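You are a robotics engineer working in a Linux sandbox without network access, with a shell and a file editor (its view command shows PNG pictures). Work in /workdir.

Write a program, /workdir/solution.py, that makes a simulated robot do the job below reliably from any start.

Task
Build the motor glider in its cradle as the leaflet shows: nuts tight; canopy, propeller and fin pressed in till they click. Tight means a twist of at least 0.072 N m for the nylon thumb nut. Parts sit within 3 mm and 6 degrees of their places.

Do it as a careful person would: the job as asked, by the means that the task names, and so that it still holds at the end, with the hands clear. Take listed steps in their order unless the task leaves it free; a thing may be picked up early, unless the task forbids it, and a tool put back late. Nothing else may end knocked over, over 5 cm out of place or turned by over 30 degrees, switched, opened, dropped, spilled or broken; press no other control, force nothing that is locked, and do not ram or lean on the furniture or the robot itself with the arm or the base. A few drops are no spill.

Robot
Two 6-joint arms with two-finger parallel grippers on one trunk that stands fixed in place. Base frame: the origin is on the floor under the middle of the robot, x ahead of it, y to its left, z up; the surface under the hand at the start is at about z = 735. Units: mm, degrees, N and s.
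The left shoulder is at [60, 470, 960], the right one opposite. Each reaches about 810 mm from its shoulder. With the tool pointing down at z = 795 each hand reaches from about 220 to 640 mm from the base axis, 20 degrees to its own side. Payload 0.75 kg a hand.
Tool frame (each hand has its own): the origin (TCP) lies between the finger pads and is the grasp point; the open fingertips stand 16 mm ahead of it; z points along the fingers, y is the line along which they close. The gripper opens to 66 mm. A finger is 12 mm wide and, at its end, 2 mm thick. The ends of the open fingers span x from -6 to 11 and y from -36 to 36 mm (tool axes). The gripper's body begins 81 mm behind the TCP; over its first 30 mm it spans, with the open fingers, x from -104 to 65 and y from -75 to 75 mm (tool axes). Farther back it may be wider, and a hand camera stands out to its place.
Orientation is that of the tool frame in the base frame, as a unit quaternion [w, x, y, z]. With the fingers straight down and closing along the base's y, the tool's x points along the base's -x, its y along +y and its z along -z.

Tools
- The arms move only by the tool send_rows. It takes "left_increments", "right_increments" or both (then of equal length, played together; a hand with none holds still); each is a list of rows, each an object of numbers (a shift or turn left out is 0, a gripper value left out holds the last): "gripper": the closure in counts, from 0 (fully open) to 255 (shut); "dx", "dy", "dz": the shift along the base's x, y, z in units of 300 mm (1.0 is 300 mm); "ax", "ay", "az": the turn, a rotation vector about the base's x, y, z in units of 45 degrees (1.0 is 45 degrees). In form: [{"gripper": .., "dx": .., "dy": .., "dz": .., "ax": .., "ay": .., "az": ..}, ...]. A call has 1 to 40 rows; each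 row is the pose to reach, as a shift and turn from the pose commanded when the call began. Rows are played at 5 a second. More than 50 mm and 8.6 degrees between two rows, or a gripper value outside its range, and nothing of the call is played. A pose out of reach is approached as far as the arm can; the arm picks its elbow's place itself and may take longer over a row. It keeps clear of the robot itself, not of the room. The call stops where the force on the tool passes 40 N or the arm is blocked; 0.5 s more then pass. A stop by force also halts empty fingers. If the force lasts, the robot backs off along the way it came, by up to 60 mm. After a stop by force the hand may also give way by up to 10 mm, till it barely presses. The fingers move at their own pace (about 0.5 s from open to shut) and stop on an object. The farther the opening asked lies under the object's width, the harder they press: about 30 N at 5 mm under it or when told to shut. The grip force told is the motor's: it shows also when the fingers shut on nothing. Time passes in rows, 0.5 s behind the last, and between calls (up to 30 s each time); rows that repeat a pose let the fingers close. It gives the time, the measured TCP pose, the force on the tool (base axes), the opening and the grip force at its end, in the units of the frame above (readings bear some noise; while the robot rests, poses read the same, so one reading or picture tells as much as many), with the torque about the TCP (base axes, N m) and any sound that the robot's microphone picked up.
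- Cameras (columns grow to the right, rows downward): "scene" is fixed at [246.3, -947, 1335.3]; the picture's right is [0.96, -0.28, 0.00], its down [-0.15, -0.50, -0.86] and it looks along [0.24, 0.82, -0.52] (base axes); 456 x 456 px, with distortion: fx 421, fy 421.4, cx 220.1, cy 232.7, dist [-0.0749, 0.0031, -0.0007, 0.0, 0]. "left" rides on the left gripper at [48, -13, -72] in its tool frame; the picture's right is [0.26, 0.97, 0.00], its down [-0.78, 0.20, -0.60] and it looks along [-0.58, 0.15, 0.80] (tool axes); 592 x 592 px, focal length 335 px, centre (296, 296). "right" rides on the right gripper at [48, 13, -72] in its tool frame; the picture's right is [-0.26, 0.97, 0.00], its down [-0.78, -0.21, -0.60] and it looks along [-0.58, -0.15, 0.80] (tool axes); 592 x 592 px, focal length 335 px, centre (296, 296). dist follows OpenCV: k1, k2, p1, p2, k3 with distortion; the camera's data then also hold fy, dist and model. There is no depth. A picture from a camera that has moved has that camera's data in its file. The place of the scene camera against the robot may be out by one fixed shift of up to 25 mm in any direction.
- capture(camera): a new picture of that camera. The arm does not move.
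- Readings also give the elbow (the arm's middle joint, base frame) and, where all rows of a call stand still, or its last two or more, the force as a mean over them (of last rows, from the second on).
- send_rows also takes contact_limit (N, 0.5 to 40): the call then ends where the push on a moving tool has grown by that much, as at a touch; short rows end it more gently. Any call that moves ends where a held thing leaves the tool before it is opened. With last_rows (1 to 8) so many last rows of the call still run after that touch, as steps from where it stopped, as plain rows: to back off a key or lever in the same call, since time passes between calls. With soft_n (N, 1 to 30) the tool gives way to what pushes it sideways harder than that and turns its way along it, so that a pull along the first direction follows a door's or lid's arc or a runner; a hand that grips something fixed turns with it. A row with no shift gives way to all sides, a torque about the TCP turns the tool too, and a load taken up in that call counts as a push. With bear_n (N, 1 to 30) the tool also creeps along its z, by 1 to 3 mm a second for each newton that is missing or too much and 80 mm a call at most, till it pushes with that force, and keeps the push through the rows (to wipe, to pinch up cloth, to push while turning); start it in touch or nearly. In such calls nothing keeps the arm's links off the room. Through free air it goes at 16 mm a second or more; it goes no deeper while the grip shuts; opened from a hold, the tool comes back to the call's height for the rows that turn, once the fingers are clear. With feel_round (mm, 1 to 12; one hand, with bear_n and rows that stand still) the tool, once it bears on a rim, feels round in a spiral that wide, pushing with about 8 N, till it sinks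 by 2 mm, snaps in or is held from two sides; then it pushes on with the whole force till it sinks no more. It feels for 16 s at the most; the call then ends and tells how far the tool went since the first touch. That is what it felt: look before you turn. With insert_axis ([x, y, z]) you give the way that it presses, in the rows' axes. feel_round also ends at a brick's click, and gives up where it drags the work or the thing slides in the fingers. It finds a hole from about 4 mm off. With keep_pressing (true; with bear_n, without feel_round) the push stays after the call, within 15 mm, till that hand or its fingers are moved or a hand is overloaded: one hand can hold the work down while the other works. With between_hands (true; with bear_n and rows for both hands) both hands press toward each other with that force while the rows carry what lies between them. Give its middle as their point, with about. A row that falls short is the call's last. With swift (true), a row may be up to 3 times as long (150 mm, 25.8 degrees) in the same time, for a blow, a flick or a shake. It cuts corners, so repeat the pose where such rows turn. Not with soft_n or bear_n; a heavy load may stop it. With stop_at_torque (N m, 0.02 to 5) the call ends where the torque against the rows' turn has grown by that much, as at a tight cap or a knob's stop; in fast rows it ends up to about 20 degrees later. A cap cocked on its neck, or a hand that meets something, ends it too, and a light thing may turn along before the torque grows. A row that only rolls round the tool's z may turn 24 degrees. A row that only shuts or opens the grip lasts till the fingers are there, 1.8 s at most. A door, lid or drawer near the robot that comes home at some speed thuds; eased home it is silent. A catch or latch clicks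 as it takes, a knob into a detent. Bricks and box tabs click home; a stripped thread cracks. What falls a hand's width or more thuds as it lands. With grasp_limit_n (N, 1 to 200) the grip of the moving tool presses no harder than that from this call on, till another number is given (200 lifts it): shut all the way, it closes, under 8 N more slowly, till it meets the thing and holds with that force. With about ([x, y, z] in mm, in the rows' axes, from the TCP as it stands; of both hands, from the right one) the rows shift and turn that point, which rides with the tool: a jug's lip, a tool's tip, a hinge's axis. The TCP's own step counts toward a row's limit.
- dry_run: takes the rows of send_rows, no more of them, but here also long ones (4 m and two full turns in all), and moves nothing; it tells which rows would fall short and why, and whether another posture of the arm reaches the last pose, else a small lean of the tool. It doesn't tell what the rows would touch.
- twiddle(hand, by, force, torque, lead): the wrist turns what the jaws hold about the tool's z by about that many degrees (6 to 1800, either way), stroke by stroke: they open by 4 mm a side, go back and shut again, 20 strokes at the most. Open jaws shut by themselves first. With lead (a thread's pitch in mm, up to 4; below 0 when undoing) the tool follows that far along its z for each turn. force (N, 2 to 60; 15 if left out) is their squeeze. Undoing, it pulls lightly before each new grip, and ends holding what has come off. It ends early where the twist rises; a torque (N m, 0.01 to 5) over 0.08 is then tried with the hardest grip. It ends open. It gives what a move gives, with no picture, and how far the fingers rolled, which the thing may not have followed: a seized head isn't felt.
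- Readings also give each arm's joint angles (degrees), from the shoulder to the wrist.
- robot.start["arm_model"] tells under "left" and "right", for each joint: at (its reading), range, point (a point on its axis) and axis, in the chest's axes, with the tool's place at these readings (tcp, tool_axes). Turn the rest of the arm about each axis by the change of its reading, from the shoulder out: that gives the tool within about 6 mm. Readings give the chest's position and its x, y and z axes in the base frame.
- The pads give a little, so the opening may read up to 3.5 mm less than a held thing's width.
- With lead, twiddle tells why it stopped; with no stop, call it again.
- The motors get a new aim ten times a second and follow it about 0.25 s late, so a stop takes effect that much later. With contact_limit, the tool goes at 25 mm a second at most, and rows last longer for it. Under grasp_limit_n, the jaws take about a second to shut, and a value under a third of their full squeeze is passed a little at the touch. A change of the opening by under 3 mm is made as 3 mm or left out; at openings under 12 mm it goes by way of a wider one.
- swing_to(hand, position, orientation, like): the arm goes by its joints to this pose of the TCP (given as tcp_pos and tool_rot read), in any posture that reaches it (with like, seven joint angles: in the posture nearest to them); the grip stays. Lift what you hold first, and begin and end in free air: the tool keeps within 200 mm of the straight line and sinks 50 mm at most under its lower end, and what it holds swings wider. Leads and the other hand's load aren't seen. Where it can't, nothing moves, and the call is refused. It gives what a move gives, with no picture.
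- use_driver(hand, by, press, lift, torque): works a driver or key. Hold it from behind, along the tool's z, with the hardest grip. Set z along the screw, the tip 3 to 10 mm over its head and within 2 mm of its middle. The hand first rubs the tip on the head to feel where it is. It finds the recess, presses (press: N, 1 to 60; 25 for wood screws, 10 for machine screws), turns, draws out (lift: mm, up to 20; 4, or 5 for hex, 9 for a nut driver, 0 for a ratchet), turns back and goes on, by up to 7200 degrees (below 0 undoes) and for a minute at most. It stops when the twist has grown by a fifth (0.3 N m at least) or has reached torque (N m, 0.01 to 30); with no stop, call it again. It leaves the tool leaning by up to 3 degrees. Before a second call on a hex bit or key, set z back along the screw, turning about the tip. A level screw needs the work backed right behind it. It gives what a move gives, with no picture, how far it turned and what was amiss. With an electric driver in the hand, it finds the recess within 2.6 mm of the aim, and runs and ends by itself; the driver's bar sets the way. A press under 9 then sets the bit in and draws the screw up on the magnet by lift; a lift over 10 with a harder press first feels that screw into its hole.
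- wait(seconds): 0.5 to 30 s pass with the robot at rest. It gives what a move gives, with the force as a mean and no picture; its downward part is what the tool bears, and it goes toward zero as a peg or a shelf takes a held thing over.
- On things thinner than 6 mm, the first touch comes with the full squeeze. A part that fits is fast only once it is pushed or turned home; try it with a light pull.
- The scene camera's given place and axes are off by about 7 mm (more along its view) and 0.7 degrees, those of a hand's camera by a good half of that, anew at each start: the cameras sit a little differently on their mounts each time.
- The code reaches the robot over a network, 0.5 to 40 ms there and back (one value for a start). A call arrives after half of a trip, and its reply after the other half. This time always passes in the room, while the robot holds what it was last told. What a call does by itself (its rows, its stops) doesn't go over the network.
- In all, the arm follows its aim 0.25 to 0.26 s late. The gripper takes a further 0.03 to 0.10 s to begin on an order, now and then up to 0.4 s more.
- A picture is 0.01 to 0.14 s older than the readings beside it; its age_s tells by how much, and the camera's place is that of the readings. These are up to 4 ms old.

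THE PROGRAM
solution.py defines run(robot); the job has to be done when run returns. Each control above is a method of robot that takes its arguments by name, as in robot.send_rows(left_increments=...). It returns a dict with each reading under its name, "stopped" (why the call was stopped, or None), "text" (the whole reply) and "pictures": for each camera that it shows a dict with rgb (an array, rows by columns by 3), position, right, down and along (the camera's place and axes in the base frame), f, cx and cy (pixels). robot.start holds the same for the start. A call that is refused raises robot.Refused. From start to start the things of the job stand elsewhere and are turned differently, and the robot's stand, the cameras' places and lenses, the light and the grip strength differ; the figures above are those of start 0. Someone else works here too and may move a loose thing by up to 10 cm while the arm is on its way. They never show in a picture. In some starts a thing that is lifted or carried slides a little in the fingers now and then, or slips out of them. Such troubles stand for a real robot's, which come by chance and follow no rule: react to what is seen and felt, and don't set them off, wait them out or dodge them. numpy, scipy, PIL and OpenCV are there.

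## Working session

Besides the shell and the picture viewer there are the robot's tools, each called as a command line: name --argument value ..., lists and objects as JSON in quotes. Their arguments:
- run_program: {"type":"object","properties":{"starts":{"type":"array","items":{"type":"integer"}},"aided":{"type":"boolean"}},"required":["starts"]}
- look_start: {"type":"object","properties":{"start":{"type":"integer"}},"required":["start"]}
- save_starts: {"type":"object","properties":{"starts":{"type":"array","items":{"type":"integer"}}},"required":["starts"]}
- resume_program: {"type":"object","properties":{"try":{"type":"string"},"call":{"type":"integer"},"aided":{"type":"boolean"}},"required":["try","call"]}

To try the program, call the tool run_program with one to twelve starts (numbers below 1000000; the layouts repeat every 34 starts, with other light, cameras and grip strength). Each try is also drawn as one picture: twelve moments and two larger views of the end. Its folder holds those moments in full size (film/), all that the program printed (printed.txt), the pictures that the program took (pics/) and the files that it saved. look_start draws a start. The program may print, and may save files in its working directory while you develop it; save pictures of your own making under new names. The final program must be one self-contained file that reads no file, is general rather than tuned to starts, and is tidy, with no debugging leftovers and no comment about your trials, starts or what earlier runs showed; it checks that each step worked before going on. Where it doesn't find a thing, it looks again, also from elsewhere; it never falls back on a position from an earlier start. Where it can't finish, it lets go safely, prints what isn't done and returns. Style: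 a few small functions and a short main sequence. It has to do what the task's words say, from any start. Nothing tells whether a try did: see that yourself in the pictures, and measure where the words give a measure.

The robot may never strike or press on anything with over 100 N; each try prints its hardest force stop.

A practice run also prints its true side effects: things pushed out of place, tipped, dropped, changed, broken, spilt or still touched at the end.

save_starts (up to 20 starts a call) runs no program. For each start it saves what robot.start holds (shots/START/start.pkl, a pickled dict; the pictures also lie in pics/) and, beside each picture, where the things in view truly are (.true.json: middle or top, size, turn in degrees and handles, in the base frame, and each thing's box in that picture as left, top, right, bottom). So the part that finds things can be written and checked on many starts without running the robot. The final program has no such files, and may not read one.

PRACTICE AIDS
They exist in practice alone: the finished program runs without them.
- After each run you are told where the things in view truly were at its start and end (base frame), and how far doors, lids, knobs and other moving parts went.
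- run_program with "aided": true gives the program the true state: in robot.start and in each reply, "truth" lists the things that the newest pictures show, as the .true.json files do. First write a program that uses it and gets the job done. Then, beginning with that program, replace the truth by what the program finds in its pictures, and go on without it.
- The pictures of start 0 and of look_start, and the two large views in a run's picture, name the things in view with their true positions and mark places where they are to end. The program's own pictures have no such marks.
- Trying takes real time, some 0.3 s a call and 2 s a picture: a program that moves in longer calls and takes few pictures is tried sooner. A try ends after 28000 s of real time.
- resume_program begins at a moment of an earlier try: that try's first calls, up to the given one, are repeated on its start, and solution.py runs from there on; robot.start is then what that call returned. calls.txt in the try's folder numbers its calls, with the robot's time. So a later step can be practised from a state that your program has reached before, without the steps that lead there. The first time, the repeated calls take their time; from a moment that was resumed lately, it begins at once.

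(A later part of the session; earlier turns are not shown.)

```bash
cd /workdir; cat src/a_geom.py src/b_model.py
```

```text
"""Builds the motor glider in its cradle.

All places are in the board's frame: the origin is the middle of the board's top, x points away from the robot, y toward
the glider's nose and z up. Units are mm, degrees and N. The hand cameras find their own place from the board's grid,
which calibrates each arm as it works; parts are measured by fitting their outlines to the pictures.
"""
import collections
import functools
import itertools

import cv2
import numpy as np
from numpy.linalg import inv, norm
from scipy.spatial import ConvexHull

X, Y, Z = np.eye(3)
HOOKS = []  #DEV
def note(*a): [h(*a) for h in HOOKS]  #DEV


class Trouble(Exception):
    """A step did not work out."""


# ---------------------------------------------------------------- geometry

def rot(vector):
    """Rotation matrix of a rotation vector in degrees."""
    return cv2.Rodrigues(np.radians(np.asarray(vector, float)))[0]


def rotvec(matrix):
    return np.degrees(cv2.Rodrigues(np.ascontiguousarray(matrix[:3, :3]))[0].ravel())


def pose(place=(0, 0, 0), turn=(0, 0, 0)):
    """4 x 4 pose from a place and a rotation vector or matrix."""
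    result = np.eye(4)
    result[:3, :3] = turn if np.ndim(turn) == 2 else rot(turn)
    result[:3, 3] = place
    return result


def apply(frame, points):
    return np.asarray(points, float) @ frame[:3, :3].T + frame[:3, 3]


def moved(frame, step, about=None):
    """The frame shifted by step[:3] and turned by step[3:] (if given) about a point, both in the outer axes."""
    about = frame[:3, 3] if about is None else np.asarray(about, float)
    turn = rot(step[3:]) if len(step) > 3 else np.eye(3)
    return pose(about + step[:3] + turn @ (frame[:3, 3] - about), turn @ frame[:3, :3])


def between(start, end, about=None):
    """The step with which moved() takes start to end."""
    about = start[:3, 3] if about is None else np.asarray(about, float)
    change = end @ inv(start)
    return np.r_[apply(change, about) - about, rotvec(change)]


def unit(vectors):
    return vectors / np.maximum(norm(vectors, axis=-1, keepdims=True), 1e-12)


def heading(frame):
    return np.degrees(np.arctan2(frame[1, 0], frame[0, 0]))


def angle(a, b):
    return np.degrees(np.arccos(np.clip(unit(a) @ unit(b), -1, 1)))


class Solid:
    """A convex body. Its tint tells how its colour stands out from what is round it (None: its outline isn't used)."""

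    def __init__(self, points, tint=None):
        hull = ConvexHull(np.asarray(points, float))
        normals = hull.equations[:, :3]
        pairs = [(i, j) for i, row in enumerate(hull.neighbors) for j in row if j > i and normals[i] @ normals[j] < 0.999999]
        self.tint = tint
        self.points = hull.points[hull.vertices]
        self.faces = hull.points[hull.simplices]
        walls = np.c_[np.r_[np.eye(3), -np.eye(3)], np.r_[-hull.max_bound, hull.min_bound]]
        self.planes = np.unique(np.r_[hull.equations, walls].round(5), axis=0)
        self.ends = np.array([hull.points[np.intersect1d(*hull.simplices[list(pair)])] for pair in pairs])
        self.sides = normals[np.array(pairs)]
        self.middle = (self.points.min(0) + self.points.max(0)) / 2
        self.radius = norm(self.points - self.middle, axis=1).max()

    def hit(self, eye, rays):
        """How far along each unit ray from the eye the body begins (inf where the ray misses it)."""
        result = np.full(len(rays), np.inf)
        near = norm(np.cross(rays, self.middle - eye), axis=1) < self.radius
        slope = rays[near] @ self.planes[:, :3].T + 1e-12
        reach = -(self.planes[:, :3] @ eye + self.planes[:, 3]) / slope
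        enter, leave = np.where(slope < 0, reach, 0).max(1), np.where(slope > 0, reach, np.inf).min(1)
        result[near] = np.where(enter < leave, enter, np.inf)
        return result

    def distance(self, points):
        """A lower bound of each point's distance from the body, negative inside."""
        return (points @ self.planes[:, :3].T + self.planes[:, 3]).max(1)

    def outline(self, eye):
        """The edges that bound the body as seen from the eye, each running with the body on its left."""
        facing = np.einsum('ijk,ik->ij', self.sides, eye - self.ends[:, 0]) > 0
        ends = self.ends[facing[:, 0] != facing[:, 1]]
        left = np.cross(ends[:, 1] - ends[:, 0], self.points.mean(0) - ends[:, 0])
        return np.where((np.sum(left * (eye - ends[:, 0]), 1) > 0)[:, None, None], ends, ends[:, ::-1])


class Mark:
    """A flat patch on a surface; its corners run anticlockwise as seen from outside.

    Where it is the top of a wall (1) or the mouth of a pocket (-1), only edges that hide their wall are used.
    """

    def __init__(self, corners, tint, sides=None, wall=0):
        corners = np.asarray(corners, float)
        self.corners, self.tint, self.sides, self.wall = corners, tint, sides, wall
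        self.normal = unit(np.cross(corners, np.roll(corners, -1, 0)).sum(0))
        self.ends = np.stack([corners, np.roll(corners, -1, 0)], 1)[slice(None) if sides is None else list(sides)]

    def at(self, frame):
        return Mark(apply(frame, self.corners), self.tint, self.sides, self.wall)

    def outline(self, eye):
        sights, walls = unit(eye - self.ends.mean(1)), unit(np.cross(self.ends[:, 1] - self.ends[:, 0], self.normal))
        return self.ends[(sights @ self.normal > 0.15) & (self.wall * np.sum(sights * walls, 1) < 0.04)]


class Shape:
    """Solids and marks in one frame."""

    def __init__(self, solids, marks=()):
        self.solids, self.marks = list(solids), list(marks)
        self.points = np.vstack([solid.points for solid in self.solids])
        self.low, self.high = self.points.min(0), self.points.max(0)
        self.middle = (self.low + self.high) / 2

    def at(self, frame):
        return Shape([Solid(apply(frame, solid.points), solid.tint) for solid in self.solids], [mark.at(frame) for mark in self.marks])

    def cloud(self, spacing):
        """Points all over the solids' surfaces."""
        patches = [self.points]
        for face in np.vstack([solid.faces for solid in self.solids]):
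            count = int(norm(face - np.roll(face, 1, 0), axis=1).max() / spacing) + 1
            a, b = np.triu_indices(count + 1)
            patches.append(np.c_[a, b - a, count - b] @ face / count)
        points = np.vstack(patches)
        return np.r_[self.points, points[np.unique((points / spacing).round(), axis=0, return_index=True)[1]]]

    def distance(self, points, slack):
        """The least room between the shape and points with a slack round each; more than 25 mm is told as 25."""
        near = np.all((points > self.low - 30) & (points < self.high + 30), 1)
        points, slack = points[near], slack[near]
        return min((solid.distance(points) - slack).min(initial=25.0) for solid in self.solids) if near.any() else 25.0


def spread(*deviations):
    return np.diag(np.square(np.array(deviations, float)))


def turned(covariance, frame):
    """A covariance of steps along the frame's own axes, for steps along the outer ones."""
    axes = np.kron(np.eye(2), frame[:3, :3])
    return axes @ covariance @ axes.T


def corners(xs, ys, zs):
    return np.array(list(itertools.product(xs, ys, zs)), float)


def bevelled(length, width, height, bevel):
    """Corners of a box that stands on the origin, with its edges cut back."""
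    half = np.array([length, width, height]) / 2
    return np.vstack([corners(*[(-s, s) for s in half - bevel * (1 - axis)]) for axis in np.eye(3)]) + half * Z


def ring(radius, x, y, z, count=20):
    turns = np.arange(count) * 2 * np.pi / count
    return np.c_[x + radius * np.cos(turns), y + radius * np.sin(turns), np.full(count, z)]


def rectangle(x, y, z, size_x, size_y):
    return np.array([(-1, -1, 0), (1, -1, 0), (1, 1, 0), (-1, 1, 0)]) * (size_x / 2, size_y / 2, 0) + (x, y, z)


def mirrored(points, axis):
    points = np.asarray(points, float)
    return np.vstack([points, points * (1 - 2 * axis)])


def lathe(profile, count):
    """Points of a body turned about y, from (y, radius) pairs."""
    return np.vstack([ring(radius, 0, 0, y, count) for y, radius in profile])[:, [0, 2, 1]]


def oval(y, half_width, low, high, roundness, turns):
    """A cross-section between a box (roundness 0) and an ellipse (1), at the given angles."""
    sides = np.c_[np.cos(np.radians(turns)), np.sin(np.radians(turns))].round(9)
    across, up = (np.sign(sides) * np.abs(sides) ** roundness).T
    return np.c_[half_width * across, np.full(len(up), y), (high + low + (high - low) * up) / 2]
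from a_geom import *  #DEV


# ---------------------------------------------------------------- the kit and the hand
# Each part is drawn as it sits in the finished glider: y toward the nose, z up.

DARK, WHITE, PALE = (-0.33, -0.33, -0.33), (0.8, 0.3, -0.1), (1.0, 0.0, -0.6)
RED, YELLOW, BLUE, ORANGE = (1.0, -0.7, -0.5), (0.6, 0.4, -1.0), (-0.7, -0.5, 0.4), (1.0, -0.2, -0.8)
BOARD_HALF, BOARD_THICKNESS = np.array([195.0, 450.0]), 12.0
GRID = (np.array([-172.27, -123.05, -73.89, -24.84, 24.79, 73.93, 123.11, 172.23]),
        np.array([-422.16, -372.39, -322.61, -272.72, -223.09, -174.15, -124.38, -74.62, -24.89,
                  24.98, 74.73, 124.45, 174.16, 223.79, 272.82, 322.55, 372.27, 422.07]))
DECK, STUDS, STUD_TOP, WING_TOP = 64.0, (50.0, 6.0), 100.0, 89.0
POSTS = ((-12, 150, 44), 20), ((2, -203.5, 34), 31)
PINCH = np.array([4.2, 0.0, 14.6])


def cylinder(radius, y, low, high, tint=None, count=10):
    return Solid(np.r_[ring(radius, 0, y, low, count), ring(radius, 0, y, high, count)], tint)


def fuselage_shape():
    stations = [(170, 22, 38), (-20, 22.1, 38), (-142.4, 11.1, 44), (-207, 9.1, 46)]
    sections = [np.r_[corners((-w, w), [y], (DECK, keel + 8)), corners((8 - w, w - 8), [y], [keel])] for y, w, keel in stations]
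    turns = np.arange(0, 360, 22.5)
    nose = np.r_[oval(170, 21.1, 37, 71.3, 0.35, turns), oval(185, 20.2, 37.2, 72.7, 0.8, turns), oval(200, 13.5, 42.5, 69.5, 1, turns)]
    saddle = np.r_[corners((-22, 22), (76.6, -22), [DECK]), corners((-20, 20), (76.6, -5), [80])]
    solids = [Solid(np.r_[a, b]) for a, b in zip(sections, sections[1:])] + [Solid(nose, RED), Solid(saddle)]
    solids += [cylinder(2, y, 80, STUD_TOP) for y in STUDS] + [cylinder(2, y, DECK, 68) for y in (-153, -199)]
    rear = [(side * w, y, DECK) for side in (-1, 1) for y, w, _ in stations[1:][::-side]]
    marks = [Mark(rectangle(0, 123.5, DECK, 44.1, 93), WHITE, (1, 3), 1), Mark(rear, WHITE, range(5), 1), Mark(rectangle(0, 160, DECK, 40, 20), WHITE, [2])]
    pockets = [(136, 17, 45), (96, 15, 23), (-39, 11.9, 22.9), (-71, 11.9, 22.9), (-176, 5.6, 26.8)]
    marks += [Mark(rectangle(0, y, DECK, width, length), DARK, wall=-1) for y, width, length in pockets]
    return Shape(solids, marks + [Mark(oval(200, 3.2, 52.8, 59.2, 1, -turns), (-1.0, 0.5, 0.5))])


def blocks(*ranges):
    return Shape([Solid(corners(*block)) for block in ranges])


def canopy_shape():
    arches = [(46, 20.7, 10.4), (33.3, 21.5, 18.9), (5.7, 21.5, 25.3), (-25.4, 21.5, 24.3), (-46, 21.2, 18)]
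    return Shape([Solid(np.vstack([oval(y, w, -h, h, 0.75, np.arange(0, 181, 15)) for y, w, h in arches]), DARK)])


def propeller_shape():
    blade = np.array([(x, 6.1 + side * sweep + skin, side * chord) for x, sweep, chord in ((12, -1.9, 3.8), (29, -1.7, 5.6), (53, -0.25, 2.2))
                      for side in (-1, 1) for skin in (-0.5, 0.5)])
    spinner = lathe([(0, 13), (16.3, 13), (24, 10.7), (30.1, 6.1), (33, 1.5)], 16)
    return Shape([Solid(spinner, WHITE), Solid(lathe([(0, 2), (-9, 2), (-12, 0.8)], 8)), Solid(blade, DARK), Solid(blade * (-1, 1, -1), DARK)])


def tailplane_shape():
    outline = mirrored([(12, 30.1), (79.7, 8.1), (85.9, -2.1), (85.9, -23.9), (77.5, -29)], X[:2])
    marks = [Mark(rectangle(0, 0, 5, 5.6, 26.8), DARK), Mark(rectangle(0, -8, 5, 124.2, 34), (0.0, 0.6, 0.4), (1, 3))]
    return Shape([Solid([(x, y, z) for x, y in outline for z in (0, 5)], PALE)], marks + [Mark(ring(2.25, 0, y, 5, 10), DARK) for y in (-23, 23)])


def fin_shape():
    outline = [(29.7, 16), (-5.4, 77.9), (-12.1, 83.7), (-29.8, 83.7), (-36, 77.6), (-31.9, 16)]
    return Shape([Solid([(x, y, z) for y, z in outline for x in (-2.5, 2.5)], RED), Solid(corners((-2.5, 2.5), (-13, 13), (0, 16)), RED)])


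def wing_shape():
    half = np.array([(16, 40.1, 2.2), (16, 33.8, 7.5), (16, 16.6, 9.5), (16, -38.2, 1.2), (16, 32.3, 0),
                     (218.7, 32.8, 15.5), (218.7, 28.5, 19.7), (218.7, 16.7, 21), (218.7, -21, 14.8), (218.7, 27.4, 14.9),
                     (231, 27.2, 16.8), (231, 15.7, 18.4), (231, -11.1, 14.6)])
    marks = [Mark(ring(2.4, 0, y, 9, 10), DARK) for y in (-22, 22)] + [Mark([(-7, 30, 9), (7, 30, 9), (0, 38, 9)], RED)]
    return Shape([Solid(corners((-16, 16), (-38, 40), (0, 9)), PALE), Solid(half, PALE), Solid(half * (-1, 1, 1), PALE)], marks)


def servo_shape():
    return Shape([Solid(bevelled(11, 22, 20, 1.3), BLUE), cylinder(4.5, -5, 20, 24), Solid(corners((-9, 9), (-7.2, -2.8), (24.3, 25.7)), WHITE)])


def nut_shape():
    body = np.vstack([ring(radius, 0, 0, z, 22)[:, [1, 0, 2]] for radius, z in ((6.7, 0), (7.75, 1), (7.75, 11), (6.7, 12))])
    return Shape([Solid(body, ORANGE)], [Mark(ring(2.2, 0, 0, z, 10)[::way], (-1.0, 0.0, 0.3)) for z, way in ((12, 1), (0, -1))])


GROUND = blocks(((-250, 500), (-800, 800), (-60, -BOARD_THICKNESS)), ((-195, 195), (-450, 450), (-BOARD_THICKNESS, 0)))
STANDS = blocks(((-19, 49), (140, 160), (0, 56)), ((-19, 49), (-10, 10), (0, 56)), ((-5, 35), (-208, -188), (0, 46)),
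                ((-5, 35), (-219, -208), (0, 59)), ((-15, 19), (369, 389), (0, 10)), ((89, 111), (-400, -370), (0, 10)),
                ((-29, -21), (-301, -269), (0, 10)), ((61, 69), (-301, -269), (0, 10)))
FUSELAGE, WING = fuselage_shape(), wing_shape()
FUSELAGE_HOME, WING_HOME = pose((15, 0, 0)), pose((-114, 0, 12), (0, 0, 90))
LANDMARKS = Shape(FUSELAGE.at(FUSELAGE_HOME).solids + WING.at(WING_HOME).solids,
                  [Mark(rectangle(0, 0, 0, 384, 894), (-1.0, -0.1, 0.9))] + FUSELAGE.at(FUSELAGE_HOME).marks[:3])
FINGER = (np.array([(-0.8, 0, 15), (-0.8, 1.6, 15), (9.2, 0, 14.3), (9.2, 1.6, 14.3),
                    (-19.1, 5, -36.9), (-19.1, 25.2, -36.9), (20, 5, -39.6), (20, 25.2, -39.6)]),
          np.r_[corners((-21, 19), (5, 26), [-33]), corners((-27, 25), (5, 27), (-41, -55)), corners((-22, 19), (6, 27), [-81])])
PALM = Shape(blocks(((-24, 24), (-75, 75), (-115, -81)), ((24, 50), (-24, 24), (-100, -86)), ((-106, -24), (-26, 26), (-150, -100)),
                    ((-32, 32), (-36, 36), (-230, -115))).solids
             + [Solid([(x, y, z) for x, z in ((56, -72), (67, -83), (57, -95), (45, -84)) for y in (-26, 26)])])
FINGER_CLOUD, PALM_CLOUD = np.r_[Shape([Solid(FINGER[0])]).cloud(2.5), Shape([Solid(FINGER[1])]).cloud(6)], PALM.cloud(8)


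def fingers(gap):
    return Shape([Solid((piece + gap / 2 * Y) * (1, side, 1), tint) for side in (-1, 1) for piece, tint in zip(FINGER, (DARK, None))])


@functools.lru_cache(64)
def hand_cloud(gap):
    """Points over the hand in the tool's frame, and the room that each needs beyond the fingertips'."""
    points = np.r_[mirrored(FINGER_CLOUD + gap / 2 * Y, Y), PALM_CLOUD]
    return points, np.clip(-points[:, 2] / 12, 0, 6)
```

```bash
cd /workdir; cat src/c_view.py
```

```text
from b_model import *  #DEV


# ---------------------------------------------------------------- pictures

class View:
    """A picture with the pose of its camera and the things that may hide others in it."""

    def __init__(self, picture, camera):
        self.rgb = cv2.GaussianBlur(picture['rgb'].astype('f4'), (0, 0), 0.7)
        self.focal, self.centre = picture['f'], np.array([picture['cx'], picture['cy']]) - 0.5
        self.size = self.rgb.shape[0]
        self.camera = camera

    @staticmethod
    def planned(camera):
        """A blank view, to work out what a hand's camera would see."""
        return View(dict(rgb=np.zeros((592, 1, 3)), f=335, cx=296, cy=296), camera)

    def project(self, points):
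        local = apply(inv(self.camera), points)
        return local[..., :2] / np.maximum(local[..., 2:], 1.0) * self.focal + self.centre

    def rays(self, pixels):
        return unit(np.c_[(pixels - self.centre) / self.focal, np.ones(len(pixels))]) @ self.camera[:3, :3].T

    def on_level(self, pixels, height):
        rays = self.rays(np.atleast_2d(pixels))
        return self.camera[:3, 3] + rays * ((height - self.camera[2, 3]) / np.minimum(rays[:, 2:], -1e-3))

    def inside(self, pixels, margin):
        return np.all((pixels > margin) & (pixels < self.size - 1 - margin), -1)

    def colours(self, pixels):
        return cv2.remap(self.rgb, pixels.astype('f4'), None, cv2.INTER_LINEAR, borderMode=cv2.BORDER_REPLICATE)

    def depths(self, pixels, shape, frame):
        """For each solid of the shape, how far away it is behind each pixel."""
        eye, rays = apply(inv(frame), self.camera[:3, 3]), self.rays(pixels) @ frame[:3, :3]
        return np.array([solid.hit(eye, rays) for solid in shape.solids])

    def across(self, points, tangents):
        """Pixels of edge points, and the unit steps in the picture that lead outward across the edge."""
        pixels = self.project(points)
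        along = unit(self.project(points + 0.1 * tangents) - pixels)
        return pixels, np.c_[-along[:, 1], along[:, 0]]

    def samples(self, shape, frame, others, spacing=4.0):
        """Points on the shape's edges that are in plain sight, in its own frame, with their tangents and tints."""
        eye, found = apply(inv(frame), self.camera[:3, 3]), [np.zeros((0, 11))]
        for index, item in enumerate(shape.solids + shape.marks):
            for a, b in item.outline(eye) if item.tint is not None else ():
                count = int(min(norm(np.subtract(*self.project(apply(frame, (a, b))))) / spacing + 0.6, 150))
                shares = (np.arange(count)[:, None] + 0.5) / max(count, 1)
                found.append(np.c_[a + shares * (b - a), np.tile(np.r_[unit(b - a), item.tint, index, norm(b - a)], (count, 1))])
        found = np.vstack(found)
        found = found[self.inside(self.project(apply(frame, found[:, :3])), 4) & (apply(inv(self.camera) @ frame, found[:, :3])[:, 2] > 5)]
        pixels, outward = self.across(apply(frame, found[:, :3]), found[:, 3:6] @ frame[:3, :3].T)
        away, owner = norm(found[:, :3] - eye, axis=1), found[:, 9].astype(int)
        keep = self.depths(pixels, shape, frame).min(0) > away - 1.5
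        beyond = self.depths(pixels + 2 * outward, shape, frame)
        for index, solid in enumerate(shape.solids):
            alike = [i for i, other in enumerate(shape.solids) if other.tint == solid.tint or other.tint is None]
            keep &= (owner != index) | np.isinf(beyond[alike].min(0))
        for (other, place), side in itertools.product(others, (-3, 3)):
            keep &= self.depths(pixels + side * outward, other, place).min(0) > away - 0.5
        return found[keep, :3], found[keep, 3:6], found[keep, 6:9]

    def edges(self, pixels, outward, tints, reach):
        """Along each outward step, where the best edge of the right tint lies (nan where there is none)."""
        steps, along = np.arange(-reach - 3, reach + 3.1, 0.5), outward[:, ::-1] * (1, -1)
        lines = pixels[:, None] + steps[:, None] * outward[:, None]
        colours = sum(self.colours(lines + side * along[:, None]) for side in (-1.2, 0, 1.2)) / 3
        logs = np.log(colours + 12)
        contrast = np.einsum('ijk,ik->ij', logs[:, 2:-10] - logs[:, 10:-2], tints)
        slope = norm(colours[:, 6:-4] - colours[:, 4:-6], axis=2)
        before, here, after = slope[:, :-2], slope[:, 1:-1], slope[:, 2:]
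        offsets = steps[6:-6]
        score = np.where((here >= before) & (here > after) & (here > 4) & (contrast > 0.1), np.minimum(contrast, 0.7), 0)
        score *= np.exp(-(offsets / reach) ** 2)
        rows, best = np.arange(len(pixels)), score.argmax(1)
        before, here, after = before[rows, best], here[rows, best], after[rows, best]
        exact = offsets[best] + 0.25 * (after - before) / np.maximum(2 * here - before - after, 1e-6)
        return np.where(score[rows, best] > 0, exact, np.nan)

    def contrasts(self, shape, frame, shifts):
        """How well the shape's outline stands out with the shape shifted along its own axes by each of these."""
        points, tangents, tints = self.samples(shape, frame, ())
        _, outward = self.across(apply(frame, points), tangents @ frame[:3, :3].T)
        pixels = self.project(apply(frame, points + shifts[:, None]))
        inner, outer = [np.log(self.colours(pixels + side * outward) + 12) for side in (-4, 4)]
        return np.clip(np.sum((inner - outer) * tints, 2), 0, 0.5).mean(1)

    def fit(self, shape, frame, doubt, others=(), reaches=(8, 4, 2), about=None):
        """Moves a shape from a guessed pose until its edges lie on the picture's.

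        doubt is the guess's covariance for a step about the given point. Returns the pose, its covariance, the number
        of edge points that agree and the number that should be in sight.
        """
        about, guess = frame[:3, 3] if about is None else about, frame
        prior = weight = inv(doubt)
        agree = np.zeros(0, bool)
        for reach in reaches:
            points, tangents, tints = self.samples(shape, frame, others)
            if len(points) < 6:
                return guess, doubt, 0, len(points)
            pixels, outward = self.across(apply(frame, points), tangents @ frame[:3, :3].T)
            offsets = self.edges(pixels, outward, tints, reach)
            seen = np.isfinite(offsets)
            targets = pixels + outward * np.nan_to_num(offsets)[:, None]
            for scale in np.maximum(reach * np.array([1, 0.5, 0.35, 0.25]), 0.6):
                world, done = apply(frame, points), between(guess, frame, about)
                pixels, local = self.project(world), apply(inv(self.camera), world)
                miss = np.sum((pixels - targets) * outward, 1)
                pull = np.c_[outward, -np.sum(outward * local[:, :2], 1) / local[:, 2]] * self.focal / local[:, 2:] @ self.camera[:3, :3].T
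                slopes = np.c_[pull, np.radians(np.cross(world - about - done[:3], pull))]
                trust = seen / (1 + (miss / scale) ** 2) ** 2 / max(reach / 2, 1) ** 2
                weight = slopes.T @ (slopes * trust[:, None]) + prior
                frame = moved(frame, -np.linalg.solve(weight, slopes.T @ (trust * miss) + prior @ done), about + done[:3])
            agree = seen & (np.abs(miss) < 1.2)
        return frame, inv(weight), int(agree.sum()), len(agree)

    def board_mask(self):
        red, green, blue = np.moveaxis(cv2.GaussianBlur(self.rgb, (0, 0), 1.0) + 2, 2, 0)
        return (blue > 1.25 * red) & (blue < 3.4 * red) & (green > 1.1 * red) & (blue > 1.08 * green) & (blue < 1.85 * green) & (blue > 40)

    def grid_lines(self):
        """Pixels on the middle of the board's thin pale lines, and the lines' directions there."""
        mask = cv2.erode(self.board_mask().astype('u1'), np.ones((9, 9), 'u1')) > 0
        if mask.sum() < 500:
            return np.zeros((0, 2)), np.zeros((0, 2))
        smooth = cv2.GaussianBlur(np.log(self.rgb[..., 0] + self.rgb[..., 1] + 10), (0, 0), 1.2)
        dx, dy = cv2.Sobel(smooth, -1, 1, 0) / 8, cv2.Sobel(smooth, -1, 0, 1) / 8
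        xx, xy, yy = [cv2.GaussianBlur(cv2.Sobel(a, -1, i, 1 - i) / 8, (0, 0), 0.6) for a, i in ((dx, 1), (dx, 0), (dy, 0))]
        strength = np.hypot((xx - yy) / 2, xy)
        crest = np.maximum(strength - (xx + yy) / 2, 0) * mask
        cos2, sin2, total = [cv2.GaussianBlur(a * crest, (0, 0), 3) for a in ((yy - xx) / 2, -xy, strength)]
        nx, ny = np.cos(np.arctan2(sin2, cos2) / 2), np.sin(np.arctan2(sin2, cos2) / 2)
        bend = xx * nx * nx + 2 * xy * nx * ny + yy * ny * ny
        shift = -(dx * nx + dy * ny) / np.minimum(bend, -1e-6)
        on = mask & (bend < -3.5 * np.median(np.abs(bend[mask]))) & (np.abs(shift) < 0.55) & (np.hypot(cos2, sin2) > 0.7 * total)
        _, labels, boxes, _ = cv2.connectedComponentsWithStats(cv2.dilate(on.astype('u1'), np.ones((3, 3), 'u1')))
        on &= (np.hypot(boxes[:, 2], boxes[:, 3]) > 14)[labels]
        return np.argwhere(on)[:, ::-1] + shift[on][:, None] * np.c_[nx[on], ny[on]], np.c_[-ny[on], nx[on]]

    def find_board(self, doubt, hand):
        """Corrects a camera pose that is far off by the outlines of the board and the big things on it.

        Returns the pose's covariance, or None where they don't fit.
        """
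        sparse = np.argwhere(np.ones((self.size // 10,) * 2))[:, ::-1] * 10
        sparse = sparse[(self.rays(sparse)[:, 2] < -0.4) & (self.rgb[sparse[:, 1], sparse[:, 0]].max(1) > 60)]
        votes, spots = np.where(self.board_mask()[sparse[:, 1], sparse[:, 0]], 1, -0.5), self.on_level(sparse, 0)
        shifts, eye, tries = np.arange(-250, 251, 5), self.camera[:3, 3], []
        for turn in range(-12, 13, 4):
            turned_spots = (spots - eye) @ rot(turn * Z).T + eye
            on_x, on_y = [1.0 * (np.abs(turned_spots[:, i] + shifts[:, None]) < BOARD_HALF[i]) for i in (0, 1)]
            scores = on_x * votes @ on_y.T
            i, j = np.unravel_index(scores.argmax(), scores.shape)
            tries.append((scores[i, j], np.array([shifts[i], shifts[j], 0, 0, 0, turn])))
        fits, step = [], max(tries, key=lambda entry: entry[0])[1]
        below = apply(inv(moved(self.camera, step)), np.r_[eye[:2] + step[:2], 0])
        for tilt in ((0, 0), (3, 3), (3, -3), (-3, 3), (-3, -3)):
            camera = moved(self.camera, step)
            camera = moved(camera, np.r_[0, 0, 0, tilt, 0], apply(camera, below))
            frame, sure, agree, expected = self.fit(LANDMARKS, self.camera @ inv(camera), doubt, [hand], (32, 20, 12, 6, 3, 2), eye)
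            fits.append((agree, expected, frame, sure))
        agree, expected, frame, sure = max(fits, key=lambda entry: entry[0])
        self.camera = inv(frame) @ self.camera
        return 4 * sure + spread(1, 1, 1, 0.2, 0.2, 0.2) if agree > max(150, 0.55 * expected) else None

    def fit_grid(self, doubt):
        """Refines the camera's pose from the grid; returns the weight of that measurement, or None if there is none."""
        pixels, directions = self.grid_lines()
        steep = self.rays(pixels)[:, 2] < -0.3
        pixels, directions, guess = pixels[steep], directions[steep], self.camera
        if len(pixels) < 100:
            return None
        planes = unit(np.cross(self.rays(pixels), self.rays(pixels + directions)))
        axes = (np.abs(planes[:, 1]) < np.abs(planes[:, 0])).astype(int)
        straight = np.abs(planes[np.arange(len(axes)), axes]) < 0.12
        pixels, along = pixels[straight], np.eye(3)[axes[straight]]
        for scale in (8, 5, 3, 2, 1, 1, 0.6, 0.6):
            rays, spots = self.rays(pixels), self.on_level(pixels, 0)
            for i, lines in enumerate(GRID):
                spots[:, i] = np.where(along[:, i], spots[:, i], lines[np.abs(spots[:, i, None] - lines).argmin(1)])
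            planes = np.cross(spots - self.camera[:3, 3], along)
            gain = self.focal / norm((planes @ self.camera[:3, :3])[:, :2], axis=1) / (rays @ self.camera[:3, 2])
            miss = gain * np.sum(planes * rays, 1)
            slopes = gain[:, None] * np.c_[np.cross(rays, along), np.radians(np.cross(rays, planes))]
            weighted = slopes.T / (1 + (miss / scale) ** 2) ** 2 / 4
            self.camera = moved(self.camera, -np.linalg.solve(weighted @ slopes + inv(doubt) / 4, weighted @ miss + inv(doubt) / 4 @ between(guess, self.camera)))
        agree = np.abs(miss) < 1.2
        return weighted @ slopes + inv(doubt) / 4 if agree.sum() > 80 and agree.mean() > 0.6 else None
```

```bash
cd /workdir; cat src/d_arm.py src/e_kit.py
```

```text
from c_view import *  #DEV


# ---------------------------------------------------------------- the arms

UPPER_ARM, FOREARM, HAND = np.array([59.55, 0.0, 300.0]), 300.0, 199.8
LOWEST, HIGHEST = np.array([-120, -90, 18, -150, 12, -166]), np.array([120, 66, 160, 150, 120, 166])
STICTION = np.array([0.23, 0.42, 0.3, 0.07, 0.07, 0.07])
STIFFNESS = np.radians([43, 265, 227, 78, 37, 10.4]) * 1000
SCATTER = spread(0.8, 0.8, 0.8, 0.25, 0.25, 0.25)


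def tool_for(joints):
    """The tool's pose, from the shoulder."""
    upper = rot(joints[0] * Z) @ rot(joints[1] * Y)
    fore = upper @ rot(joints[2] * Y)
    hand = fore @ rot(joints[3] * Z) @ rot(joints[4] * Y) @ rot(joints[5] * Z)
    return pose(upper @ UPPER_ARM + FOREARM * fore[:, 2] + HAND * hand[:, 2], hand)


def joints_for(tools):
    """Joint angles for one or many tool poses; out of reach the arm is stretched toward them."""
    wrist = tools[..., :3, 3] - HAND * tools[..., :3, 2]
    (x, y, z), far, upper, crook = np.moveaxis(wrist, -1, 0), norm(wrist, axis=-1), norm(UPPER_ARM), np.arctan2(*UPPER_ARM[::2])
    waist = np.arctan2(y, x)
    shoulder = np.arctan2(np.hypot(x, y), z) - np.arccos(np.clip((far ** 2 + upper ** 2 - FOREARM ** 2) / (2 * upper * far), -1, 1)) - crook
    elbow = np.arccos(np.clip((far ** 2 - upper ** 2 - FOREARM ** 2) / (2 * upper * FOREARM), -1, 1)) + crook
    (cw, cp), (sw, sp) = np.cos([waist, shoulder + elbow])[..., None], np.sin([waist, shoulder + elbow])[..., None]
    out, side, up = cw * tools[..., 0, :3] + sw * tools[..., 1, :3], cw * tools[..., 1, :3] - sw * tools[..., 0, :3], tools[..., 2, :3]
    down, along = cp * out - sp * up, sp * out + cp * up
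    return np.degrees(np.stack([waist, shoulder, elbow, np.arctan2(side[..., 2], down[..., 2]), np.arccos(np.clip(along[..., 2], -1, 1)),
                                np.arctan2(along[..., 1], -along[..., 0])], -1))


def strain(joints, slack=0):
    """How awkward a posture is: it grows near the joints' ends and as the arm stretches, and is inf out of reach."""
    spare = np.minimum(joints - LOWEST, HIGHEST - joints).min(-1) + slack
    return np.where(spare > 0, 8 / (np.abs(spare) + 4) + (np.maximum(38 - joints[..., 2], 0) / 8) ** 2, np.inf)


def slopes(function, values, about=None):
    """How the pose that a function gives changes with each of its values."""
    here = function(values)
    return np.array([between(here, function(values + step), about) for step in 0.01 * np.eye(len(values))]).T / 0.01


def subdivided(path, shift=32.0, turn=7.0):
    """A path of joint angles in steps that move the tool by no more than these."""
    result = []
    for start, end in zip(path, path[1:]):
        tools = [tool_for(joints) for joints in np.linspace(start, end, 7)]
        steps = np.array([between(a, b) for a, b in zip(tools, tools[1:])])
        count = 6 * max(norm(steps[:, :3], axis=1).max() / shift, norm(steps[:, 3:], axis=1).max() / turn)
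        result += list(np.linspace(start, end, int(count) + 2)[1:])
    return np.array(result)


def as_rows(steps):
    return [dict(zip(('dx', 'dy', 'dz', 'ax', 'ay', 'az'), step)) for step in (np.array(steps) / (300, 300, 300, 45, 45, 45)).tolist()]


def camera_of(picture):
    return pose(picture['position'], np.array([picture['right'], picture['down'], picture['along']]).T)


class Arm:
    """One arm with its hand and camera. It learns how its readings differ from where the hand truly is."""

    def __init__(self, robot, side):
        self.robot, self.side = robot, side
        self.shoulder = np.add(robot.start['chest position'], robot.start['arm_model'][side]['point'][1])
        self.rest = np.array([-8 if side == 'left' else 8, -8, 95, 0, 85, 0])
        self.errors = np.zeros(24)
        self.error_doubt = spread(40, 40, 8, 0.7, 0.7, 0.7, 0.7, 0.7, 0.7, 3, 3, 3, 1, 1, 1, 0.4, 0.4, 0.4, *np.sqrt(np.diag(SCATTER)))
        self.read(robot.start)
        self.mount = inv(tool_for(self.joints)) @ pose(-self.shoulder) @ camera_of(robot.start['pictures'][side])
        self.mount_doubt, self.looked_from = spread(4, 4, 4, 0.4, 0.4, 0.4), self.joints
        self.ready = self.located = False
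        self.load = self.hold = self.aim = None

    def read(self, reply):
        w, *axis = reply[self.side + '_tool_rot']
        turn = 2 * np.degrees(np.arctan2(norm(axis), w)) * unit(np.array(axis))
        self.joints = joints_for(pose(reply[self.side + '_tcp_pos'] - self.shoulder, turn))
        self.gap, self.squeeze = reply[self.side + '_finger_gap'], reply[self.side + '_grip_force']
        self.force, self.moment = np.array(reply[self.side + '_wrist_force']), np.array(reply[self.side + '_moment'])
        return reply

    def ends(self, errors):
        """What the errors put before and behind the chain of joints; the last six hold only near the present posture."""
        tip = errors[12:18] + errors[18:]
        return pose(self.shoulder - (520, 0, 747) + errors[:3], errors[3:6]), pose(tip[:3], tip[3:])

    def tool_at(self, joints, errors=None):
        errors = self.errors if errors is None else errors
        base, tip = self.ends(errors)
        return base @ tool_for(joints + errors[6:12]) @ tip

    def joints_at(self, tools):
        base, tip = self.ends(self.errors)
        return joints_for(inv(base) @ tools @ inv(tip)) - self.errors[6:12]

    @property
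    def tool(self):
        return self.tool_at(self.joints)

    @property
    def hand(self):
        return fingers(self.gap), self.tool

    @property
    def parked(self):
        return norm(self.joints - self.rest) < 6

    @property
    def board(self):
        """The board's pose in the robot's base frame."""
        return inv(self.ends(self.errors)[0] @ pose(-self.shoulder))

    def board_moved(self, shift):
        """Allows for a move of the board that is known only roughly."""
        levers = np.zeros((24, 3))
        levers[:2, :2], levers[:3, 2], levers[5, 2] = np.eye(2), np.radians(np.cross(Z, self.ends(self.errors)[0][:3, 3])), 1
        self.errors[:3] -= shift
        self.error_doubt = self.error_doubt + levers @ spread(30, 15, 3) @ levers.T

    # ------------------------------------------------------------ seeing

    def capture(self):
        return self.robot.capture(camera=self.side)['pictures'][self.side]

    def camera_at(self, errors):
        return self.tool_at(self.joints, errors) @ self.mount

    def look(self, picture=None):
        """Takes a picture, and improves the arm's calibration by what it shows of the board."""
        picture = picture or self.capture()
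        kept = np.r_[np.ones(18), np.full(6, 0.97 * np.exp(-norm(self.joints - self.looked_from) / 40))]
        self.errors, self.error_doubt, self.looked_from = kept * self.errors, np.outer(kept, kept) * self.error_doubt, self.joints
        self.error_doubt[18:, 18:] += (1 - kept[-1] ** 2) * SCATTER
        view, change = View(picture, self.camera_at(self.errors)), slopes(self.camera_at, self.errors)
        doubt = change @ self.error_doubt @ change.T + SCATTER
        if np.diag(doubt)[:3].max() > 7 ** 2 or np.diag(doubt)[3:].max() > 1.5 ** 2:
            doubt = view.find_board(doubt, (fingers(self.gap - 6), self.tool))
        weight = view.fit_grid(doubt) if doubt is not None and self.ready else None
        self.located = weight is not None
        if self.located:
            self.calibrate(view.camera, inv(weight) + SCATTER / 100)
        view.camera = self.camera_at(self.errors)
        return view

    def calibrate(self, camera, doubt):
        """Fits the errors to a pose that the camera is measured to have."""
        before = self.errors
        for _ in range(3):
            change = slopes(self.camera_at, self.errors)
            gain = self.error_doubt @ change.T @ inv(change @ self.error_doubt @ change.T + doubt)
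            self.errors = before + gain @ (between(self.camera_at(self.errors), camera) + change @ (self.errors - before))
        self.error_doubt = self.error_doubt - gain @ change @ self.error_doubt
        self.error_doubt = (self.error_doubt + self.error_doubt.T) / 2

    def find_fingers(self, picture):
        """Measures where the camera sits on the hand, if the fingers stand out well enough for that."""
        view, shape, doubt = View(picture, self.mount), fingers(self.gap), self.mount_doubt
        shifts = corners(*np.outer(np.sqrt(np.diag(doubt)[:3]), np.linspace(-1.5, 1.5, 9)))
        guess = pose(shifts[view.contrasts(shape, pose(), shifts).argmax()] * (not self.ready))
        found, doubt, agree, expected = view.fit(shape, guess, doubt, reaches=(6, 4, 2))
        note('fingers', agree, expected, between(pose(), found))  #DEV
        if agree > 0.85 * expected:
            self.mount, self.mount_doubt, self.ready = inv(found) @ self.mount, 4 * doubt + spread(0.1, 0.1, 0.2, 0.05, 0.05, 0.05), True

    # ------------------------------------------------------------ moving

    def step(self, steps, gap=None):
        """Sends shifts and turns from the pose last commanded."""
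        rows = as_rows(steps)
        for row, opening in zip(rows, np.broadcast_to(gap, len(rows)) if gap is not None else ()):
            row['gripper'] = int(np.clip((66.2 - opening) / 0.2612, 0, 255)) if opening else 255
        reply = self.read(self.robot.send_rows(**{self.side + '_increments': rows}))
        stopped = reply['stopped']
        if self.aim is not None:
            self.aim = None if stopped else moved(self.aim, steps[-1])
        if stopped and 'reach' not in stopped and 'short' not in stopped and (self.load or 'left the tool' not in stopped):
            raise Trouble(stopped)
        return reply

    def send(self, aims, gap=None, touching=False):
        """Sends joint angles. In free air the arm is taken to be where it was last sent; in touch its aim is kept track of."""
        start = tool_for(self.joints) if self.aim is None else self.aim
        self.aim = start if touching else None
        return self.step([between(start, tool_for(aim)) for aim in aims], gap)

    def play(self, path, gap=None):
        """Goes through joint angles from where the arm is now, a little ahead of them to overcome friction."""
        lead = STICTION * np.tanh(np.diff(np.vstack([self.joints, path]), axis=0) / 0.1)
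        return self.send(np.vstack([path + lead, path[-1] + lead[-1], path[-1]]), gap)

    def follow(self, path, gap=None):
        """Goes along a path of any length through free air."""
        path = subdivided([self.joints, *path])
        while len(path):
            turns = [norm(rotvec(tool_for(joints) @ inv(tool_for(self.joints)))) for joints in path[:36]]
            count = int(np.sum(np.maximum.accumulate(turns) < 150))
            self.play(path[:count], gap)
            path = path[count:]
            path = subdivided([self.joints, *path], 40, 8) if len(path) else path

    def glide(self, goal, gap=None):
        """Goes to a tool pose near by on a straight line."""
        start, change = self.tool, between(self.tool, goal)
        count = int(max(norm(change[:3]) / 10, norm(change[3:]) / 5)) + 1
        path = self.joints_at(np.array([moved(start, change * share) for share in np.linspace(0, 1, count + 1)[1:]]))
        path[:, 2] = np.maximum(path[:, 2], 17)
        self.play(path, gap)

    def close_in(self, goal, straight, way=Z, gap=None):
        """Backs off and comes to a pose, on a straight line for the last stretch.

        The joints always arrive from the same side, so friction shifts them alike each time and a repeat makes up for it.
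        """
        axes = self.ends(self.errors)[0][:3, :3]
        step, way = (between(self.tool, goal).reshape(2, 3) @ axes).ravel(), way @ axes
        aside = rot(self.joints[0] * Z) @ (-9, 8, 14) + 8 * (way - way[2] * Z)
        clear, top = max(straight + step[:3] @ way, 0) * way, step + np.r_[straight * way + aside, 0, 0, 0]
        start = np.r_[clear, 0, 0, 0]
        count = int(max(norm((top - start)[:3]) / 20, norm(top[3:]) / 4)) + 2
        rows = [start] * (1 + int(norm(clear) / 10)) if clear.any() else []
        rows = [row * (index + 1) / len(rows) for index, row in enumerate(rows)] + [*np.linspace(start, top, count)[1:], top, top]
        rows += [top - np.r_[share * aside, 0, 0, 0] for share in (0.3, 0.55, 0.8)]
        rows += [step + np.r_[height * way, 0, 0, 0] for height in np.linspace(straight, 0, int(straight / 3) + 2)]
        self.step(rows, gap)

    def miss(self, goal, point):
        """How far a point that rides with the tool is from its mark at the goal, and how far the tool is turned."""
        return between(goal, self.tool, point)

    def pushing(self, tool, force, point):
        """The joint angles to aim for so that the tool, if it is held up at a pose, pushes with a force at a point."""
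        joints = self.joints_at(tool)
        return joints + np.degrees(slopes(self.tool_at, joints, point)[:3].T @ force) / STIFFNESS

    def push(self, goal, force, point, rows=4):
        start, end = self.joints if self.aim is None else joints_for(self.aim), self.pushing(goal, force, point)
        count = max(rows, len(subdivided([start, end], 25, 5)))
        return self.send([*np.linspace(start, end, count + 1)[1:], end], touching=True)

    def relax(self):
        """Takes back whatever the arm aims beyond where it is."""
        if self.aim is not None:
            self.send(subdivided([joints_for(self.aim), self.joints], 15, 3))

    def grip(self, gap):
        self.step([np.zeros(6)], gap)
from d_arm import *  #DEV


# ---------------------------------------------------------------- the parts and how to hold them

SKEWS = list(itertools.product((0, -15, 15, -30, 30), (0, -12, 12)))


def askew(tools, swing, tilt):
    """Tool poses swung about the upright and tilted sideways; a loose part lines up with the fingers as they shut."""
    result = pose(turn=swing * Z) @ tools @ moved(pose(), (0, 0, 0, tilt, 0, 0), PINCH)
    result[..., :3, 3] += (tools - result)[..., :3, :] @ np.r_[PINCH, 1]
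    return result


def pinches(point, axis, width, leans, cost=0.0):
    """Tool poses in a part's frame that close along an axis on a point, each with the width held and a cost."""
    result = []
    for lean, across in itertools.product(leans, (axis, -axis)):
        along = rot(lean * axis) @ (X if axis[2] else -Z)
        turn = np.c_[np.cross(across, along), across, along]
        result.append((pose(point - turn @ PINCH, turn), width, cost))
    return result


def box_pinches(size, high):
    result = pinches(high * Z, X, size[0], range(-55, 56, 5)) + pinches(high * Z, Y, size[1], range(-55, 56, 5), 0.3)
    return result + [grip for axis, width in zip((X, Y, Z), size) for grip in pinches(size[2] / 2 * Z, axis, width, range(0, 360, 15), 1)]


def rests(shape):
    """The poses in which a shape lies on a level top at the origin, the upright one first."""
    planes, result = ConvexHull(shape.points).equations, []
    heights = -(planes[:, :3] @ shape.middle + planes[:, 3])
    for down in (-Z, X, -X, Y, -Y, Z):
        best = np.argmin(heights + 1000 * (planes[:, :3] @ down < 0.95))
        axis = np.cross(planes[best, :3], -Z)
        turn = rot(angle(planes[best, :3], -Z) * (unit(axis) if norm(axis) > 1e-6 else Y))
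        result.append(pose(heights[best] * Z - turn @ shape.middle, turn))
    return result


class Part:
    """A piece of the kit. Its seat is in the fuselage's frame; it goes in against its way, and over its depth.

    Twins are the turns that leave it looking the same. Foam gives under the fingers.
    """

    def __init__(self, name, shape, seat, depth, grips, twins=1, home=None, way=Z, clicks=False, foam=False):
        self.name, self.shape, self.seat, self.depth, self.way, self.clicks = name, shape, pose(seat), depth, way, clicks
        self.grips, self.widths, self.costs = map(np.array, zip(*grips))
        self.twins = np.array([pose(turn=turn * Z) for turn in np.arange(twins) * 360 / twins])
        self.rests, self.cloud = rests(shape), shape.cloud(6)
        self.frame, self.home, self.lost_at, self.done, self.foam = home, home, None, False, foam


def kit():
    """The parts in the leaflet's order."""
    leans = range(-55, 56, 5)
    battery, receiver = Shape([Solid(bevelled(16, 44, 20, 1.5), YELLOW)]), Shape([Solid(bevelled(14, 22, 20, 1.5), DARK)])
    parts = [Part('battery', battery, (0, 136, 54), 10, box_pinches((16, 44, 20), 15), 2),
             Part('receiver', receiver, (0, 96, 54), 10, box_pinches((14, 22, 20), 15), 2)]
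    grips = pinches((0, 5, 15), X, 11, range(-55, 11, 5)) + pinches(15 * Z, Y, 22, leans) + box_pinches((11, 22, 20), 15)[92:]
    parts += [Part('servo', servo_shape(), (0, y, 54), 10, grips) for y in (-39, -71)]
    grips = [grip for y in (0, -20, 20, -36, 36) for grip in pinches((0, y, 6), X, 42, leans, abs(y) / 12)]
    parts.append(Part('canopy', canopy_shape(), (0, 123.3, DECK), 16, grips, clicks=True))
    parts.append(Part('propeller', propeller_shape(), (0, 200, 56), 12, pinches((0, 16, -1), X, 26, leans),
                      home=pose((2, 370, 21), 8.5 * Y), way=Y, clicks=True))
    grips = pinches((8, 0, 1.2), Y, 59.3, range(-10, 11, 5))[::2] + pinches((20, 0, 1.5), Y, 59.3, leans, 5)
    parts.append(Part('tailplane', tailplane_shape(), (0, -176, DECK), 4, grips, home=pose((20, -285, 10)), foam=True))
    parts.append(Part('fin', fin_shape(), (0, -176, 53), 16, pinches((0, -3, 32), X, 5, leans), home=pose((100, -385, 0)),
                      clicks=True, foam=True))
    grips = [grip for lean in range(-50, -24, 5) for grip in pinches((0, 40, 9) - rot(lean * X) @ (3 * Z), X, 32, [lean])]
    parts.append(Part('wing', WING, (0, 28, 80), 20, grips, home=WING_HOME, foam=True))
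    grips = pinches(7.5 * Z, Y, 15.5, range(-135, 136, 5)) + pinches(6 * Z, Z, 12, range(0, 360, 15), 1)
    return parts + [Part('nut', nut_shape(), (0, y, WING_TOP), 11, grips, 24) for y in STUDS]
```

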